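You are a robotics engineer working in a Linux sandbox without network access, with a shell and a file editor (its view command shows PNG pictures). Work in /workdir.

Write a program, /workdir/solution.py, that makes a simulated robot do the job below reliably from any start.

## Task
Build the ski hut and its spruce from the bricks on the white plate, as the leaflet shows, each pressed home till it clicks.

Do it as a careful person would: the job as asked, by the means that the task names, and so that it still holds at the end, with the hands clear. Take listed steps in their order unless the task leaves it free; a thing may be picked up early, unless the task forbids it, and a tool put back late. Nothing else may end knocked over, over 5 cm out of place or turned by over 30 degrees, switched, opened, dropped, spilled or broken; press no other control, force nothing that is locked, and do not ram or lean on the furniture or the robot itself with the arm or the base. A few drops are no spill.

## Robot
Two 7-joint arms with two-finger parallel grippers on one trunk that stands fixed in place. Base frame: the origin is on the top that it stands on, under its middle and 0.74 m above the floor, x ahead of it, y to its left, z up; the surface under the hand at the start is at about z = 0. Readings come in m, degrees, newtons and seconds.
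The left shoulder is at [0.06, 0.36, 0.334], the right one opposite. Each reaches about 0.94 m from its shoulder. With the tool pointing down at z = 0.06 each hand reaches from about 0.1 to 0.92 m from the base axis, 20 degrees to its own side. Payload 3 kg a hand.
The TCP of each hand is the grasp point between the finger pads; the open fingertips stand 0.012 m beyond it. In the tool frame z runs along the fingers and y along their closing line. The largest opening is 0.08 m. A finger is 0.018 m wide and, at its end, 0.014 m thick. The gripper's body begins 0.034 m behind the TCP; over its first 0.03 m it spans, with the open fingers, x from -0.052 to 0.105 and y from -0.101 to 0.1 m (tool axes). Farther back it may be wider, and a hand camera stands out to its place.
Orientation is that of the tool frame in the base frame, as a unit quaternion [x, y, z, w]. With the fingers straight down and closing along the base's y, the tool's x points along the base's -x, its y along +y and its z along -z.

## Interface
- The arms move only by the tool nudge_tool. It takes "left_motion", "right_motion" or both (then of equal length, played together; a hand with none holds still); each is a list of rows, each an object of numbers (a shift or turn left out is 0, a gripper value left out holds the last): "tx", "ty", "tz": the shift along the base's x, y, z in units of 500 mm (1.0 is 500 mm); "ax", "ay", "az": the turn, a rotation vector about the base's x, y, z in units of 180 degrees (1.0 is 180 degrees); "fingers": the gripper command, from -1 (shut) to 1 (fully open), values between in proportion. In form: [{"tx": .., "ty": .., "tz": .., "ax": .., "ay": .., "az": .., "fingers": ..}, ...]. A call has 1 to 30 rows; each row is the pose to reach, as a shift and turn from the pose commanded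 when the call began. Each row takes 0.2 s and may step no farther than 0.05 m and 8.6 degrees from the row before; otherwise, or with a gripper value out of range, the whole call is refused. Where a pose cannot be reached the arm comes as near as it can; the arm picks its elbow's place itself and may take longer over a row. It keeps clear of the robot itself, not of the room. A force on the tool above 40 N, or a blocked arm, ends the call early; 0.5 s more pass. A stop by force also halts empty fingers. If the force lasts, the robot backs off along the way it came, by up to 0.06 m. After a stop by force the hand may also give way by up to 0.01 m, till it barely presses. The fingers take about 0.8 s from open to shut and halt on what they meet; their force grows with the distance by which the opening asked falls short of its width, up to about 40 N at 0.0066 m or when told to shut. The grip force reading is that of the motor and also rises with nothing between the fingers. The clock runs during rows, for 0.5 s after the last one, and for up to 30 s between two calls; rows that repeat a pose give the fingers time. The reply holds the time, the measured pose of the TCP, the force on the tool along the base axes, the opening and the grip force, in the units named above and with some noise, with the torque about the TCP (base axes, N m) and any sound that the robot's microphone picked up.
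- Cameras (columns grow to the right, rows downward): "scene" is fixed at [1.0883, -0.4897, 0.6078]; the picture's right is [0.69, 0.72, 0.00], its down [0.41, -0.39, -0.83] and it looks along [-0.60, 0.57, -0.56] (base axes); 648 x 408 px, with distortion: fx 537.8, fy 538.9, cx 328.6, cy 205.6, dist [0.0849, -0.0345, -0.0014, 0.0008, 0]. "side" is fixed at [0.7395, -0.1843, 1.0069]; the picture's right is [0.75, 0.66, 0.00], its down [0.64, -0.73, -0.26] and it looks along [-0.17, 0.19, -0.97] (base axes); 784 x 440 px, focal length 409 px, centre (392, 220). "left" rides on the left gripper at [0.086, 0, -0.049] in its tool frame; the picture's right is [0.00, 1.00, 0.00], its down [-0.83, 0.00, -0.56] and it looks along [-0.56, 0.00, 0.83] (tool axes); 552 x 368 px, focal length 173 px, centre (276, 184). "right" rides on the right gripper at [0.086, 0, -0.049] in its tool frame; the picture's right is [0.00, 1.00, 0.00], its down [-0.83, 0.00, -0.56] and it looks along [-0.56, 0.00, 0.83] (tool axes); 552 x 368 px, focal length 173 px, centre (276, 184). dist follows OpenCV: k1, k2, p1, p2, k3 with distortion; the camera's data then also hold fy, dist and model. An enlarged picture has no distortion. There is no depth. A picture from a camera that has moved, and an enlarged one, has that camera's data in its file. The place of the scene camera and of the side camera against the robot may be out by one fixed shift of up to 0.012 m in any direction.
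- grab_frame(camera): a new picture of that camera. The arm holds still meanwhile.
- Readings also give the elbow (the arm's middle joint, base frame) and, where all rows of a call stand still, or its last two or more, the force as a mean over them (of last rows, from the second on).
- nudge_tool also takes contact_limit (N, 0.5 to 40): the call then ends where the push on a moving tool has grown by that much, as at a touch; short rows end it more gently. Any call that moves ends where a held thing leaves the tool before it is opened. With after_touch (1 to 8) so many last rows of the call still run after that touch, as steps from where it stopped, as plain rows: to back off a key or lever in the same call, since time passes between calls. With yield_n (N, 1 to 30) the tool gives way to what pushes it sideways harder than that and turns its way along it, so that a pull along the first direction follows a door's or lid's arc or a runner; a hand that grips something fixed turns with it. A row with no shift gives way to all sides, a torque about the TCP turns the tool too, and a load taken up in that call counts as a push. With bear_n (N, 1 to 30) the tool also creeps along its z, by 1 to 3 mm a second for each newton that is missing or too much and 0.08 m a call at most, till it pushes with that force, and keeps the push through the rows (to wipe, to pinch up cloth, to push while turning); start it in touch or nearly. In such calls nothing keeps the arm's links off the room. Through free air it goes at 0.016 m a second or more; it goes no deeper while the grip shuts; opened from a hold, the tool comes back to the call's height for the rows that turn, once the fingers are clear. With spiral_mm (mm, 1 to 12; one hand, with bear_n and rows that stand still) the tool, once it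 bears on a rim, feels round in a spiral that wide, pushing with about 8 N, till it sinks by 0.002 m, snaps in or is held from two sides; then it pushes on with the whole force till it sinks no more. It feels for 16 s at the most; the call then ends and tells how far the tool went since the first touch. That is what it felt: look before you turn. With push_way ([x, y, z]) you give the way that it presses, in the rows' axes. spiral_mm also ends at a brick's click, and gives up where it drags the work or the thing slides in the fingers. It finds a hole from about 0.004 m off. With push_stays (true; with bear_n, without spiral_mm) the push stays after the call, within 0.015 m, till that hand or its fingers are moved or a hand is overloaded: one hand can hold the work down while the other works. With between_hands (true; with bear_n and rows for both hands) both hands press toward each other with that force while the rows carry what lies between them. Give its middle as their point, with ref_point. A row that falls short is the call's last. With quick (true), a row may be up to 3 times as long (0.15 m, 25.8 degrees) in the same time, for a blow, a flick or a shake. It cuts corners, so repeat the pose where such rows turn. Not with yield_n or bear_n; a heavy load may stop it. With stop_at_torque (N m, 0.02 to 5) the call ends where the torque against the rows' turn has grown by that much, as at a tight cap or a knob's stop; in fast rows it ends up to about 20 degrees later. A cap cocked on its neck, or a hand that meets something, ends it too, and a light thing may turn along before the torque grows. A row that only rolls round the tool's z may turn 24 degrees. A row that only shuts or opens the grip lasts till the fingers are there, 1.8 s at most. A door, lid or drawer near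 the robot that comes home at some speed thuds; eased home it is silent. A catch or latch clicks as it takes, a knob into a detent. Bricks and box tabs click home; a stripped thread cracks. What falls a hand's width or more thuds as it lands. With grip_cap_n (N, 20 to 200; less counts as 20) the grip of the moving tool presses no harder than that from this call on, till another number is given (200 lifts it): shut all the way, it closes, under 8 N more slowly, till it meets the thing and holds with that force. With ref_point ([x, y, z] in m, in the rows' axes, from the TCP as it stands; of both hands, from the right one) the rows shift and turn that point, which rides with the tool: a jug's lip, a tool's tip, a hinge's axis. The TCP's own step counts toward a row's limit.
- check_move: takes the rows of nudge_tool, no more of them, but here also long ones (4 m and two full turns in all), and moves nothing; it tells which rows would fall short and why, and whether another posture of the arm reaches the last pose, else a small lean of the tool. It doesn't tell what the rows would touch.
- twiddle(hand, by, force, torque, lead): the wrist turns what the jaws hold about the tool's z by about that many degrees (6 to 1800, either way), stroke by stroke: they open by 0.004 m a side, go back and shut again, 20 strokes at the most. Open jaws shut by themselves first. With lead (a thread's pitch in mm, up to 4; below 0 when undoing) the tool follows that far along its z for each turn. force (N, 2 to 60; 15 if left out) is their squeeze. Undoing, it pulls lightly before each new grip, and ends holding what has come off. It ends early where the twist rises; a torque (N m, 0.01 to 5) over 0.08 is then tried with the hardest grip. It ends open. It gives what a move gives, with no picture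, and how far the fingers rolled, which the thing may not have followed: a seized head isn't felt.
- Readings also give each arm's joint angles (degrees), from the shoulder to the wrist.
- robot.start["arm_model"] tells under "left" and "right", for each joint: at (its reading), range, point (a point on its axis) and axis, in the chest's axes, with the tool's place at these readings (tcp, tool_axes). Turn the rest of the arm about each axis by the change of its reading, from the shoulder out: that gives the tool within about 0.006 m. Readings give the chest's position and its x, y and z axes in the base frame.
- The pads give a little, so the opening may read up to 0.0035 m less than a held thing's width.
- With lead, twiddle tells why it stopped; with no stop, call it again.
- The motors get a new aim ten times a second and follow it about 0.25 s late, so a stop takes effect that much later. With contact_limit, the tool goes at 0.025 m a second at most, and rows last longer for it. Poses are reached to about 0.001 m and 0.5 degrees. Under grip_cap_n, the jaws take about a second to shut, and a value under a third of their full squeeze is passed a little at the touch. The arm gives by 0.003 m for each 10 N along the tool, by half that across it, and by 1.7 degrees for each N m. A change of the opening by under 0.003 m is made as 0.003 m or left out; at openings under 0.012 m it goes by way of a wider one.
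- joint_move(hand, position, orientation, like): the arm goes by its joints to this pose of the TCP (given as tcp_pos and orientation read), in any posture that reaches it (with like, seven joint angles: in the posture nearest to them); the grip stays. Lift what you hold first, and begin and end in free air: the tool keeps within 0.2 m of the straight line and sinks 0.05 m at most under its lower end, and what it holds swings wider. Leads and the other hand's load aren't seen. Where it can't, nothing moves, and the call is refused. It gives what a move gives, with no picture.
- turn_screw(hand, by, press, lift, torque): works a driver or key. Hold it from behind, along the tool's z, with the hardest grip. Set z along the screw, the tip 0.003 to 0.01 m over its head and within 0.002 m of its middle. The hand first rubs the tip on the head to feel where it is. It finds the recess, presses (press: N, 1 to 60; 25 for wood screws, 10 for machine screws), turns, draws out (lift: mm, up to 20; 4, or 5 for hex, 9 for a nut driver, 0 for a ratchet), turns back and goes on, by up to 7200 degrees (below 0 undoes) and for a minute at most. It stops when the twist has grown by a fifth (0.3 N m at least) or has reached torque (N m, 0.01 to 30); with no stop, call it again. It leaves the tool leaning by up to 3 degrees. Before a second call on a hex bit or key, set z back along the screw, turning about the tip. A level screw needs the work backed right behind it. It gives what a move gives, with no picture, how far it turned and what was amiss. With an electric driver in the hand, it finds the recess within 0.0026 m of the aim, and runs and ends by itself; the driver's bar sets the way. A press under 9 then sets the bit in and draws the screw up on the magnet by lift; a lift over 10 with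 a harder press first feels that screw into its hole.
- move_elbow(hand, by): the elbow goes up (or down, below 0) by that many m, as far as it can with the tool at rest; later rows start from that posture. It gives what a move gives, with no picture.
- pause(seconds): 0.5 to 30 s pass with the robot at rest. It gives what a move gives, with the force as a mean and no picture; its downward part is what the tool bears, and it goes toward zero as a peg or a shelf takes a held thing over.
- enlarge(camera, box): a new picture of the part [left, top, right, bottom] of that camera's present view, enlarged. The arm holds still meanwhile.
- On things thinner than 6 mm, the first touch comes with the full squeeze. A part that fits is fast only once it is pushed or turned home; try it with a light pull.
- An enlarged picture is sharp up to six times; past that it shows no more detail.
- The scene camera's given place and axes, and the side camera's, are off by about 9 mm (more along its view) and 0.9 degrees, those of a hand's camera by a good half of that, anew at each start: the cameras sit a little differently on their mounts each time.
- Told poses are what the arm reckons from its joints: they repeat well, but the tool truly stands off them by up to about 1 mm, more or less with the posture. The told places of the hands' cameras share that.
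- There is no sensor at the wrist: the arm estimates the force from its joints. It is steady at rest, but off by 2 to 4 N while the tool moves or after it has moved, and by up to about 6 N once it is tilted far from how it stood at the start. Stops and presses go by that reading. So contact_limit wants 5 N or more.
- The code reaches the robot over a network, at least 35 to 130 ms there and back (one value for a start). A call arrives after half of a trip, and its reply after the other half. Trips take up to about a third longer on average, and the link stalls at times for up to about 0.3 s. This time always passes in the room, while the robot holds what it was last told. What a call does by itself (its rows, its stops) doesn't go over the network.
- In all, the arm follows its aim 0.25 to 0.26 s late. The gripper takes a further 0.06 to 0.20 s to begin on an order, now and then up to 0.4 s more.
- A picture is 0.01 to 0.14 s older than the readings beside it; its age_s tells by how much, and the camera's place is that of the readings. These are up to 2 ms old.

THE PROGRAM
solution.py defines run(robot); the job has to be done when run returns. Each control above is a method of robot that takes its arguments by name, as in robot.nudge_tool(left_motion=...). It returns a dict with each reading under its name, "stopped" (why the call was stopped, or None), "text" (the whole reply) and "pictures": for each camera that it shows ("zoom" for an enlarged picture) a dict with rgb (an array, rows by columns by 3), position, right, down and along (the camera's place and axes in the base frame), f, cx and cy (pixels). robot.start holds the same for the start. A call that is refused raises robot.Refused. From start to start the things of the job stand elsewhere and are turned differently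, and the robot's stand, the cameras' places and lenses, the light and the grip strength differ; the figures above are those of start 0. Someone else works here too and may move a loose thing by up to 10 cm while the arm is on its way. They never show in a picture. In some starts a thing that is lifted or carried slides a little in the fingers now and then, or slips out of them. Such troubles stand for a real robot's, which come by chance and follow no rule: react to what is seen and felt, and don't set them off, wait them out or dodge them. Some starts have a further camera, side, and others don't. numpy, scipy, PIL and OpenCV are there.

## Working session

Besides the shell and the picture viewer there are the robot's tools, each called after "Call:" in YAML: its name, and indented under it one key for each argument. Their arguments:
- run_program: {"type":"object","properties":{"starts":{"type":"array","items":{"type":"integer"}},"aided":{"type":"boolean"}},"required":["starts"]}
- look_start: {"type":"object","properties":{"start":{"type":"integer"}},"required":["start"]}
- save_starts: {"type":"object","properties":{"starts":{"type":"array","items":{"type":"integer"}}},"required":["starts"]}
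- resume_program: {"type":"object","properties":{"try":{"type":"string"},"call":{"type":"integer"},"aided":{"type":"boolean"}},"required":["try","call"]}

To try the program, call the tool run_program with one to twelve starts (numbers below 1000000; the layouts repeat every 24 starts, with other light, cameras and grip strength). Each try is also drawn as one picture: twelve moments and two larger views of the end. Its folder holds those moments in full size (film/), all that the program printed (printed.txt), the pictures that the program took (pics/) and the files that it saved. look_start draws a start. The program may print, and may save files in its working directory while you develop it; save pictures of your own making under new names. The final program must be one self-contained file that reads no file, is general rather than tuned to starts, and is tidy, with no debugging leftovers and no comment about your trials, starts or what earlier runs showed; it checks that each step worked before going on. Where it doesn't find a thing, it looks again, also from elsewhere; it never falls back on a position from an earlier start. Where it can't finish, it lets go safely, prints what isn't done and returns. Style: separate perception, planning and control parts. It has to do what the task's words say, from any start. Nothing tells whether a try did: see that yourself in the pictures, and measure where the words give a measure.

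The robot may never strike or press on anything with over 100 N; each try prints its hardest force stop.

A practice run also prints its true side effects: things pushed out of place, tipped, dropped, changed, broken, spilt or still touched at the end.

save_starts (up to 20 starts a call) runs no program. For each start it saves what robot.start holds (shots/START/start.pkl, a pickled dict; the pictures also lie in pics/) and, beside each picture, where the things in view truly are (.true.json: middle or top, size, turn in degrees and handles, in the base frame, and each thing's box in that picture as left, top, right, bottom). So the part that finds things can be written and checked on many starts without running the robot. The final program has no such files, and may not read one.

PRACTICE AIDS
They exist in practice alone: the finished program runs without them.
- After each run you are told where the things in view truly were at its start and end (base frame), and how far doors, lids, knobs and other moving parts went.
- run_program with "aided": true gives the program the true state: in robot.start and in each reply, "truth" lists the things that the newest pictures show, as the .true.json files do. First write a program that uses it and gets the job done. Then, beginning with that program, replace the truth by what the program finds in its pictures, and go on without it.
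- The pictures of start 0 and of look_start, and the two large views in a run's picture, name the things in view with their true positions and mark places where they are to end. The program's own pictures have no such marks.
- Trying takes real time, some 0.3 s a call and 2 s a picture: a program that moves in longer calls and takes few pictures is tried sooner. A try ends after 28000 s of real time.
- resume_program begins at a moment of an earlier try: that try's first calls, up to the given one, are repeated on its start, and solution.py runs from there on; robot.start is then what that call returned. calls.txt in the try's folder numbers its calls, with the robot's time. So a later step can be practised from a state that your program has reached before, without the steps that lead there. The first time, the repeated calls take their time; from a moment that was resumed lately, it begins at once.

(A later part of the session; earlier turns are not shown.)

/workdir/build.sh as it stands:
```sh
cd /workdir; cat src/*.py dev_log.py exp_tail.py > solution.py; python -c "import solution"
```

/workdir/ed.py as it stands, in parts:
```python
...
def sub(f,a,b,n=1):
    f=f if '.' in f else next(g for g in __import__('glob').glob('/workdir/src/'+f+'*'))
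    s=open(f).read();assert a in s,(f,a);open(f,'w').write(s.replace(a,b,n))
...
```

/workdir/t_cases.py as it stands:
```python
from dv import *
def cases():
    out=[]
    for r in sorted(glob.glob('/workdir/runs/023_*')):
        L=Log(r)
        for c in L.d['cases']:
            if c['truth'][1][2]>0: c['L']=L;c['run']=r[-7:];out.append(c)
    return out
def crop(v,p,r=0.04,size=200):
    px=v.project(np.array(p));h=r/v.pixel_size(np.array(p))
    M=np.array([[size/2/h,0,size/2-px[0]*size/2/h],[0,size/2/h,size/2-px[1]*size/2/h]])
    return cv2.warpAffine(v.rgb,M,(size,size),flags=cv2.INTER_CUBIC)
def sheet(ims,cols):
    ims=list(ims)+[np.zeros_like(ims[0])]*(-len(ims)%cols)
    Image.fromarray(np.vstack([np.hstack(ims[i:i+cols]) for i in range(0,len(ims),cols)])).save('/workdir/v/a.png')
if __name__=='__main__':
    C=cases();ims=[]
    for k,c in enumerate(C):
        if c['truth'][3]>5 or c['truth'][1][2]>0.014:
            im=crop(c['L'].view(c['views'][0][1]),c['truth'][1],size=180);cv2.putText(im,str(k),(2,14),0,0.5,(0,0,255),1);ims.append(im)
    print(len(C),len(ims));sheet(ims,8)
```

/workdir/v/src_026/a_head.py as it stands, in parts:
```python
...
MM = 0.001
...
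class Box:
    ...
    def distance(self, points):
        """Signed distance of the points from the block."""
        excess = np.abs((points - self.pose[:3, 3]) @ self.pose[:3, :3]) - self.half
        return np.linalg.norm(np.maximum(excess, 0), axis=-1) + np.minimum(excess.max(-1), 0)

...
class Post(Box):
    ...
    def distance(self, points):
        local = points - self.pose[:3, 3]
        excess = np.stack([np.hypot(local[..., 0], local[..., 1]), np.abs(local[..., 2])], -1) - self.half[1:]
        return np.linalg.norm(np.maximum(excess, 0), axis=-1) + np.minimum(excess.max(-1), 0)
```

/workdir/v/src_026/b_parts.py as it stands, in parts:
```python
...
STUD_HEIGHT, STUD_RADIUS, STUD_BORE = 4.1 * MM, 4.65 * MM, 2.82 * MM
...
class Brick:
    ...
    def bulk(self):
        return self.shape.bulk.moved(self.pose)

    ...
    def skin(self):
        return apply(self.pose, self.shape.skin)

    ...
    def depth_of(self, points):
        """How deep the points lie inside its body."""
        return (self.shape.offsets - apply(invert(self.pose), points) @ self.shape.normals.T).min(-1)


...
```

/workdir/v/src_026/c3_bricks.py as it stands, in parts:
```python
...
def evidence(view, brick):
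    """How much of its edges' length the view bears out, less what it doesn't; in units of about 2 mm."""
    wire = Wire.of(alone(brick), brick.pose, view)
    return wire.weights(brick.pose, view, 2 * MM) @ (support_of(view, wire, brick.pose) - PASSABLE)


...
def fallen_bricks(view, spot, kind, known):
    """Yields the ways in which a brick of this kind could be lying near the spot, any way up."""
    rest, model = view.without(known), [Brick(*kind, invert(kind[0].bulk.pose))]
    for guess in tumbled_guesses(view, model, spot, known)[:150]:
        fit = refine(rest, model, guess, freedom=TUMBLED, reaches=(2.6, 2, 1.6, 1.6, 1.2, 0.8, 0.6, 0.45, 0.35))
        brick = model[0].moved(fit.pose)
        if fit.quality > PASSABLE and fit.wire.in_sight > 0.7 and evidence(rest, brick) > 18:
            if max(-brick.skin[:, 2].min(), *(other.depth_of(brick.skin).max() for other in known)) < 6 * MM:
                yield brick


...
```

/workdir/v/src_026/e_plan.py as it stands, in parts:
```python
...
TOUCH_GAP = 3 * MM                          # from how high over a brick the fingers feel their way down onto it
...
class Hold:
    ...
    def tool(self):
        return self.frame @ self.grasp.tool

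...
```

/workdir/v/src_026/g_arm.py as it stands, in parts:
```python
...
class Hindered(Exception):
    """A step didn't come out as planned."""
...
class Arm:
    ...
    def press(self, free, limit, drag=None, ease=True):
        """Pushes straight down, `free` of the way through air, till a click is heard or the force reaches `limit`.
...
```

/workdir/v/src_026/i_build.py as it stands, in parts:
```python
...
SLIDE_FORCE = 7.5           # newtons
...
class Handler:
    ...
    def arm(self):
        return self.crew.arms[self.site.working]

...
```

```bash
cd /workdir && cat t_stray.py | head -80; cat ed.py; grep -n "TOUCH_GAP" src/*.py
```

```text
from t_cases import *
import sys
C=cases();rng=np.random.default_rng(0);good=n=0
mode=sys.argv[1]
def near_truth(c,known):
    v=c['L'].view(c['views'][-1][1]);p=np.array(c['truth'][1])
    if not v.shows(p,30): return None
    kind=(SH[c['kind'][0]],c['kind'][1]);rest=v.without(known)
    return max(fallen_bricks(v,p,kind,known),key=lambda b:evidence(rest,b),default=None) or Brick(*kind,flat_pose(*p[:2],c['truth'][2]*DEG,p[2]-0.0116))
earlier={}
for k,c in enumerate(C):
    p=np.array(c['truth'][1]);E=earlier.setdefault(c['run'],[])
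    model=[PLATE]+[SEATS[i] for i in c['built']];loose=[b for b in unm(c['loose']) if b.pose[2,3]==0]+list(E)
    sus=[Brick(SH[c['kind'][0]],c['kind'][1],np.eye(4))];asm=[b.moved(c['plate']) for b in model]
    onp=c['onplate'] and math.dist(p[:2],c['plate'][:2,3])<0.1
    for vv in c['views']:
        t=time.time()
        if mode=='P':
            if not onp: continue
            v=c['L'].view(vv[2])
            if not v.shows(p,30): continue
            fit=locate(v,model,c['plate'],6*MM,2*DEG);asm=[b.moved(fit.pose) for b in model]
            spots=list(itertools.islice(odd_spots(v,asm,asm+loose),4))
        else:
            if onp: continue
            v=c['L'].view(vv[1]);w=c['L'].view(vv[0])
            if not v.shows(p,30): continue
            table=TableMap(w,unm(c['furniture'])+asm);table.explain(loose)
            spots=sorted(itertools.islice(table.spots(),40),key=lambda s:math.dist(s[:2],p[:2]))[:1]
        ds=[round(np.linalg.norm(s-p)*1e3) for s in spots]
        res=recognise(v,spots,sus,asm,loose) if ds and min(ds)<60 else None
        ok=res and res.like(sus[0]) and abs(math.acos(min(1,res.pose[2,2]))/DEG-c['truth'][3])<8 and np.linalg.norm(res.middle-p)<0.008
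        n+=1;good+=bool(ok)
        if not ok or evidence(v.without(asm+loose),res)<28: print(k,*c['kind'],c['truth'][3],'OK' if ok else '--',ds,res,*(('%.0f'%(math.acos(min(1,res.pose[2,2]))/DEG),np.round((res.middle-p)*1e3),'e %.0f'%evidence(v.without(asm+loose),res)) if res else ()),'d %.2f t %.0f'%(np.linalg.norm(p-v.eye),time.time()-t),flush=True)
    b=near_truth(c,asm+loose)
    if b: E.append(b)
print(good,n)
import re
def sub(f,a,b,n=1):
    f=f if '.' in f else next(g for g in __import__('glob').glob('/workdir/src/'+f+'*'))
    s=open(f).read();assert a in s,(f,a);open(f,'w').write(s.replace(a,b,n))
def between(f,a,b,new):
    f=f if '.' in f else next(g for g in __import__('glob').glob('/workdir/src/'+f+'*'))
    s=open(f).read();i=s.index(a);j=s.index(b,i) if b else len(s);open(f,'w').write(s[:i]+new+s[j:])
src/e_plan.py:143:TOUCH_GAP = 3 * MM                          # from how high over a brick the fingers feel their way down onto it
src/e_plan.py:198:    tool = touching_pose(point + (0, 0, TOUCH_GAP), heading, tilt) @ pose((0, finger * (WIDEST / 2 + 7 * MM), 0))
src/i_build.py:100:        arm.press(TOUCH_GAP, SLIDE_FORCE, ease=False)
```

```bash
cd /workdir && cat dev_log.py exp_tail.py nt.sh; cat t_cases.py
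```

```text
# ---- development logging (not part of the final program)
import pickle,time,traceback
LOG={'views':[],'fits':[],'notes':[]};T0=time.time();CUR={}
def ps(T):
    r=Rotation.from_matrix(T[:3,:3]).as_euler('xyz',degrees=True)
    return '(%.2f %.2f %.2f | %.2f %.2f %.2f)'%(*(T[:3,3]*1000),*r)
def say(*a):
    LOG['notes'].append('%6.1f v%d '%(CUR['link'].reading['time_s'] if 'link' in CUR else 0,len(LOG['views'])-1)+' '.join(str(x) for x in a))
_view0=Arm._view
def _view1(self,picture):
    v=_view0(self,picture);v.index=len(LOG['views']);CUR['link']=self.link
    LOG['views'].append(dict(side=self.side,jpg=cv2.imencode('.jpg',v.rgb,[1,97,cv2.IMWRITE_JPEG_SAMPLING_FACTOR,cv2.IMWRITE_JPEG_SAMPLING_FACTOR_444])[1],camera=v.camera.copy(),told=camera_pose(picture),focal=v.focal,centre=v.centre,tool=self.tool,opening=self.opening,t=self.link.reading['time_s'],truth=self.link.reading.get('truth')))
    return v
Arm._view=_view1
def mdl(m): return [(b.shape.name,b.colour,b.pose.copy()) if isinstance(b,Brick) else ('box',b.half,b.pose) for b in m]
_locate0=locate
def locate(view,model,guess,*a,**k):
    f=_locate0(view,model,guess,*a,**k)
    LOG['fits'].append(dict(view=view.index,model=mdl(model),guess=guess.copy(),pose=f.pose.copy(),q=f.quality,screens=mdl(a[2]) if len(a)>2 else []))
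    say('locate',model[0],len(model),ps(f.pose),'q %.2f (%.2f %.2f)'%(f.quality,f.share(f.wire.on_stud),f.share(~f.wire.on_stud)));return f
_identify0=identify
def identify(view,spot,*a,**k):
    t=time.process_time();b=_identify0(view,spot,*a,**k);q=0
    LOG['fits'].append(dict(view=view.index,spot=spot.copy(),model=mdl([Brick(b.shape,b.colour,np.eye(4))]) if b else None,pose=b.pose.copy() if b else None,q=q))
    say('identify',np.round(spot[:2],3),b,ps(b.pose) if b else '','cpu %.1f'%(time.process_time()-t));return b
_cal0=calibrate
def calibrate(s,p):
    r=_cal0(s,p);say('calibrate',len(s),ps(r[0]),ps(r[1]),'misfit %.2f'%(r[2]*1000));return r
_fl0=find_leaflet
def find_leaflet(v):
    r=_fl0(v);say('leaflet',ps(r));return r
_fb0=find_bins
def find_bins(*a):
    r=_fb0(*a);say('bins',[(ps(b.pose),np.round(b.half,3).tolist()) for b in r]);return r
_tr0=Crew.travel
def _tr1(self,arm,target,*a,**k):
    CUR['link']=self.link;CUR['site']=self.site
    try: return _tr0(self,arm,target,*a,**k)
    finally: say('travel',arm.side,np.round(target[:3,3],3),round(heading_of(target)/DEG),'q',np.round(arm.read('joint angles')).astype(int).tolist(),'want',np.round(arm.chain.solve(target)[0][0]/DEG).astype(int).tolist())
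Crew.travel=_tr1
def finish():
    s=CUR.get('site')
    if s: LOG['site']=dict(plate=s.plate,loose=mdl(s.loose),furniture=mdl(s.furniture),built=[SEATS.index(b) for b in s.built])
    pickle.dump(LOG,open('log.pkl','wb'));open('notes.txt','w').write('\n'.join(LOG['notes'])+'\n')
    print('real %.0f s, cpu %.0f s, %d views'%(time.time()-T0,time.process_time(),len(LOG['views'])))
_lh0=locate_held
def locate_held(view,tool,load,screens):
    t=time.process_time();f=_lh0(view,tool,load,screens)
    LOG['fits'].append(dict(view=view.index,model=mdl(alone(load)),pose=f.pose.copy(),q=f.quality,screens=mdl(screens)))
    say('  held',load,ps(invert(tool)@f.pose),'q %.2f'%f.quality);return f
_sl0=Handler.sight
def _sl1(self,*a):
    o=_sl0(self,*a);say('    off seat',ps(o));return o
Handler.sight=_sl1
_call0=Link.call
def _call1(self,control,**a):
    CUR['link']=self
    try: r=_call0(self,control,**a)
    finally: CUR['calls']=CUR.get('calls',0)+1
    CUR['text']=r['text']
    heard=[l for l in r['text'].split('\n') if 'heard' in l]
    if r.get('stopped') or heard: say('!!',control,r.get('stopped'),heard)
    if r.get('truth'):
        LOG.setdefault('truth',[]).append((r.get('time_s') or self.reading['time_s'],CUR['calls'],[(t['name'],t.get('centre'),t.get('yaw'),t.get('tilt')) for t in r['truth']]))
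    return r
Link.call=_call1
_adv0=Builder.advance
def _adv1(self,seats):
    s=self.site;CUR['site']=s
    LOG.setdefault('states',[]).append(dict(call=CUR.get('calls',0),plate=s.plate.copy(),loose=mdl(s.loose),furniture=mdl(s.furniture),built=[SEATS.index(b) for b in s.built],ground=[np.array(g) for g in s.ground],working=s.working,arms={k:(a.correction.copy(),a.mount.copy()) for k,a in self.crew.arms.items()}))
    say('STATE',len(LOG['states'])-1,'call',CUR.get('calls',0))
    return _adv0(self,seats)
Builder.advance=_adv1
_hi0=Hindered.__init__
def _hi1(self,*a):
    _hi0(self,*a);say('HINDERED',*a)
Hindered.__init__=_hi1
_nt0=Planner.next_transfer
def _nt1(self,seats):
    t=time.process_time();T=_nt0(self,seats)
    if T:
        if T.take is None: say('PLAN resume',T.brick);return T
        g=T.take.grasp
        if T.brick is PLATE: say('PLAN shunt',T.take.side,ps(T.take.tool),ps(T.put.tool),'cpu %.1f'%(time.process_time()-t));return T
        if not T.brick.stands: say('STRAY',T.brick,ps(T.brick.pose),'take',ps(T.take.tool),'put',ps(T.put.tool),ps(T.put.frame))
        say('PLAN',T.brick,np.round(T.brick.pose[:2,3],3),T.take.side,'seat %s'%SEATS.index(T.seat) if T.seat else 'relay to %s'%np.round(T.put.frame[:2,3],2),'grasp',ps(g.tool),'hover' if g.hover else '','' if g.grips else 'SLIDE','room %.0f %.0f'%(T.take.room*1e3,T.put.room*1e3),'cpu %.1f'%(time.process_time()-t))
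    return T
Planner.next_transfer=_nt1
_sf0=Arm.set_fingers
def _sf1(self,o):
    _sf0(self,o);say('fingers',round(o,4),self.opening,self.read('grasp_force'),ps(self.tool))
Arm.set_fingers=_sf1
_pr0=Arm.press
def _pr1(self,free,limit,drag=None,**k):
    s=self.tool;F=[];send=self.send
    def spy(*a,**k):
        r=send(*a,**k);F.append('%.1f/%.0f'%((self.tool[2,3]-s[2,3])*1e3,self.read('wrist_force')[2]));return r
    self.send=spy
    try: _pr0(self,free,limit,drag,**k)
    finally: del self.send;say('press',None if drag is None else np.round(drag*(1e3,1e3,1/DEG),1),' '.join(F))
Arm.press=_pr1
_lhv0=Handler.least_hover
def _lhv1(self,*a):
    h=_lhv0(self,*a)
    if h: say('hover %.1f'%(h*1e3))
    return h
Handler.least_hover=_lhv1
_sr0=Handler.sight_resting
def _sr1(self,seat):
    o=_sr0(self,seat);say('rests',seat,ps(o));return o
Handler.sight_resting=_sr1
_wr0=Arm.within_reach
def _wr1(self,poses,opening):
    r=_wr0(self,poses,opening)
    if len(r)<len(poses): say('SHORT',len(r),len(poses),np.round(self.read('joint angles')).astype(int).tolist(),CUR['text'][:200])
    return r
Arm.within_reach=_wr1
_rec0=recognise
def recognise(view,spots,sus,*a):
    t=time.process_time();b=_rec0(view,spots,sus,*a)
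    LOG['fits'].append(dict(view=view.index,spot=spots[0].copy() if spots else None,model=mdl(alone(b)) if b else None,pose=b.pose.copy() if b else None,q=0))
    say('recognise',np.round(spots,3).tolist(),b,ps(b.pose)+' lean %.0f e %.0f'%(math.acos(min(1,b.pose[2,2]))/DEG,evidence(view,b)) if b else '','cpu %.1f'%(time.process_time()-t));return b
STATE=None
def run(robot):
    if STATE:
        import base64
        st=pickle.loads(base64.b64decode(STATE));SH={s.name:s for s in (BASE,)+SHAPES}
        unm=lambda m:[Box(p,c) if n=='box' else Brick(SH[n],c,p) for n,c,p in m]
        class R:
            def __getattr__(s,n): return getattr(robot,n)
        r=R();r.start=dict(robot.start);r.start['pictures']={k:robot.grab_frame(camera=k)['pictures'][k] for k in ('left','right')}
        b=Builder(r);s=b.site;s.plate=st['plate'];s.loose=unm(st['loose']);s.furniture=unm(st['furniture']);s.built=[SEATS[k] for k in st['built']];s.ground=st['ground'];s.working=st['working'];s.plate_home=s.plate[:2,3]
        for k,(c,m) in st['arms'].items(): b.crew.arms[k].correction=c;b.crew.arms[k].mount=m
        CUR['calls']=st['call']+2;CUR['site']=s;job=b.go_on
    else:
        b=Builder(robot);job=b.build
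    try: job()
    except Hindered as t: print('GIVEN UP',t)
    except Exception: print(traceback.format_exc()[-500:])
    try: b.wind_up()
    except Exception: print(traceback.format_exc()[-500:])
    finish()
# brief notes: sh nt.sh RUN
grep -v "travel\|held\|locate\|identify\|sound" $(ls -d /workdir/runs/$1* | head -1)/notes.txt | cut -c1-170
from dv import *
def cases():
    out=[]
    for r in sorted(glob.glob('/workdir/runs/023_*')):
        L=Log(r)
        for c in L.d['cases']:
            if c['truth'][1][2]>0: c['L']=L;c['run']=r[-7:];out.append(c)
    return out
def crop(v,p,r=0.04,size=200):
    px=v.project(np.array(p));h=r/v.pixel_size(np.array(p))
    M=np.array([[size/2/h,0,size/2-px[0]*size/2/h],[0,size/2/h,size/2-px[1]*size/2/h]])
    return cv2.warpAffine(v.rgb,M,(size,size),flags=cv2.INTER_CUBIC)
def sheet(ims,cols):
    ims=list(ims)+[np.zeros_like(ims[0])]*(-len(ims)%cols)
    Image.fromarray(np.vstack([np.hstack(ims[i:i+cols]) for i in range(0,len(ims),cols)])).save('/workdir/v/a.png')
if __name__=='__main__':
    C=cases();ims=[]
    for k,c in enumerate(C):
        if c['truth'][3]>5 or c['truth'][1][2]>0.014:
            im=crop(c['L'].view(c['views'][0][1]),c['truth'][1],size=180);cv2.putText(im,str(k),(2,14),0,0.5,(0,0,255),1);ims.append(im)
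    print(len(C),len(ims));sheet(ims,8)
```

```bash
cd /workdir && python - <<'E'
from ed import *
sub('c3_','''            if max(-brick.skin[:, 2].min(), *(other.depth_of(brick.skin).max() for other in known)) < 6 * MM:
                yield brick
''','''            sunk = max(-brick.skin[:, 2].min(), *(other.depth_of(brick.skin).max() for other in known))
            afloat = min(brick.skin[:, 2].min(), *(other.bulk.distance(brick.skin).min() for other in known))
            if sunk < 6 * MM and afloat < 9 * MM:
                yield brick
''')
sub('i_','''        arm.press(TOUCH_GAP, SLIDE_FORCE, ease=False)
''','''        arm.press(TOUCH_GAP, SLIDE_FORCE, ease=False)
        if take.tool[2, 3] - arm.tool[2, 3] > TOUCH_GAP + 2 * STUD_HEIGHT:
            raise Hindered("the fingers have found nothing to bear on")
''')
E
grep -n "depth_of" -A6 src/b_parts.py | head -30; grep -h "^.*press None" runs/02[56]_*/notes.txt | awk '{print $NF}' | sort | uniq -c | sort -rn | head -3; (time python t_stray.py T) 2>&1 | tail -12 > v/T.txt & (time python t_stray.py P) 2>&1 | tail -12 > v/P.txt; wait; cat v/T.txt v/P.txt
```

```text
168:    def depth_of(self, points):
169-        """How deep the points lie inside its body."""
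170-        return (self.shape.offsets - apply(invert(self.pose), points) @ self.shape.normals.T).min(-1)
171-
172-
173-def sideways(shape, offset):
174-    """How far sideways, at most, the offset takes a corner of the brick's foot."""
      5 -6.0/2
      5 -5.9/1
      4 -6.1/1
Still running in the background as job /tmp/bash_jobs.1000/04dcb8d020e3 (pid 8720).
```

```bash
cd /workdir && grep -h -A12 "SLIDE\|PLAN shunt" runs/02[56]_*/notes.txt | grep -h "press None" | awk '{print $NF}' | tr '\n' ' '; for r in runs/026_*; do awk '/SLIDE|PLAN shunt/{f=1} /press None/&&f{print $NF;f=0}' $r/notes.txt; done | tr '\n' ' '
```

```text
-5.1/8 -2.4/10 -3.1/6 -2.8/10 -2.7/8 -3.4/10 -2.6/12 -2.1/12 -2.9/-0 -1.7/8 -3.1/10 -2.3/8 -2.8/8 -6.6/11 -4.4/10 -2.7/11 -13.6/9 -3.2/11 -3.1/8 -2.9/10 -3.4/9 -3.9/13 -2.7/11 -3.1/8 -2.7/9 -3.9/10 -3.5/6 -5.1/8 -2.4/10 -3.1/6 -2.8/10 -2.7/8 -3.4/10 -2.6/12 -2.1/12 -2.9/-0 -1.7/8 -3.1/10 -2.3/8 -2.8/8 -6.6/11 -4.4/10 -2.7/11 -13.6/9 -3.2/11 -3.1/8 -2.9/10 -3.4/9 -3.9/13 -2.7/11 -3.1/8 -2.7/9 -3.9/10 -3.5/6 
```

```bash
cd /workdir && cat v/T.txt v/P.txt; ps aux | grep t_stray | head
```

```text
20 flat 2x2 white 140 OK [5] white flat 2x2 139 [ 0. -1.  6.] e 27 d 0.35 t 3
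39 slope green 0 OK [3] green slope 0 [-1. -1. -0.] e 25 d 0.21 t 4
43 round brown 90 OK [6] brown round 90 [ 0. -1. -3.] e 24 d 0.35 t 2
51 round brown 89 -- [9] green slope 0 [ 7. 19. -4.] e 28 d 0.20 t 2
51 round brown 89 -- [10] green slope 0 [ 7. 19. -4.] e 36 d 0.37 t 2
68 70

real	19m59.541s
user	19m6.994s
sys	0m1.292s
agent     8988  0.0  0.0   4320  2620 ?        S    00:59   0:00 grep t_stray
```

```bash
cd /workdir && python - <<'E'
from ed import *
sub('c3_','evidence(rest, brick) > 18','evidence(rest, brick) > 21')
E
cat v/P.txt; sh build.sh
```

```text
(no output)
```

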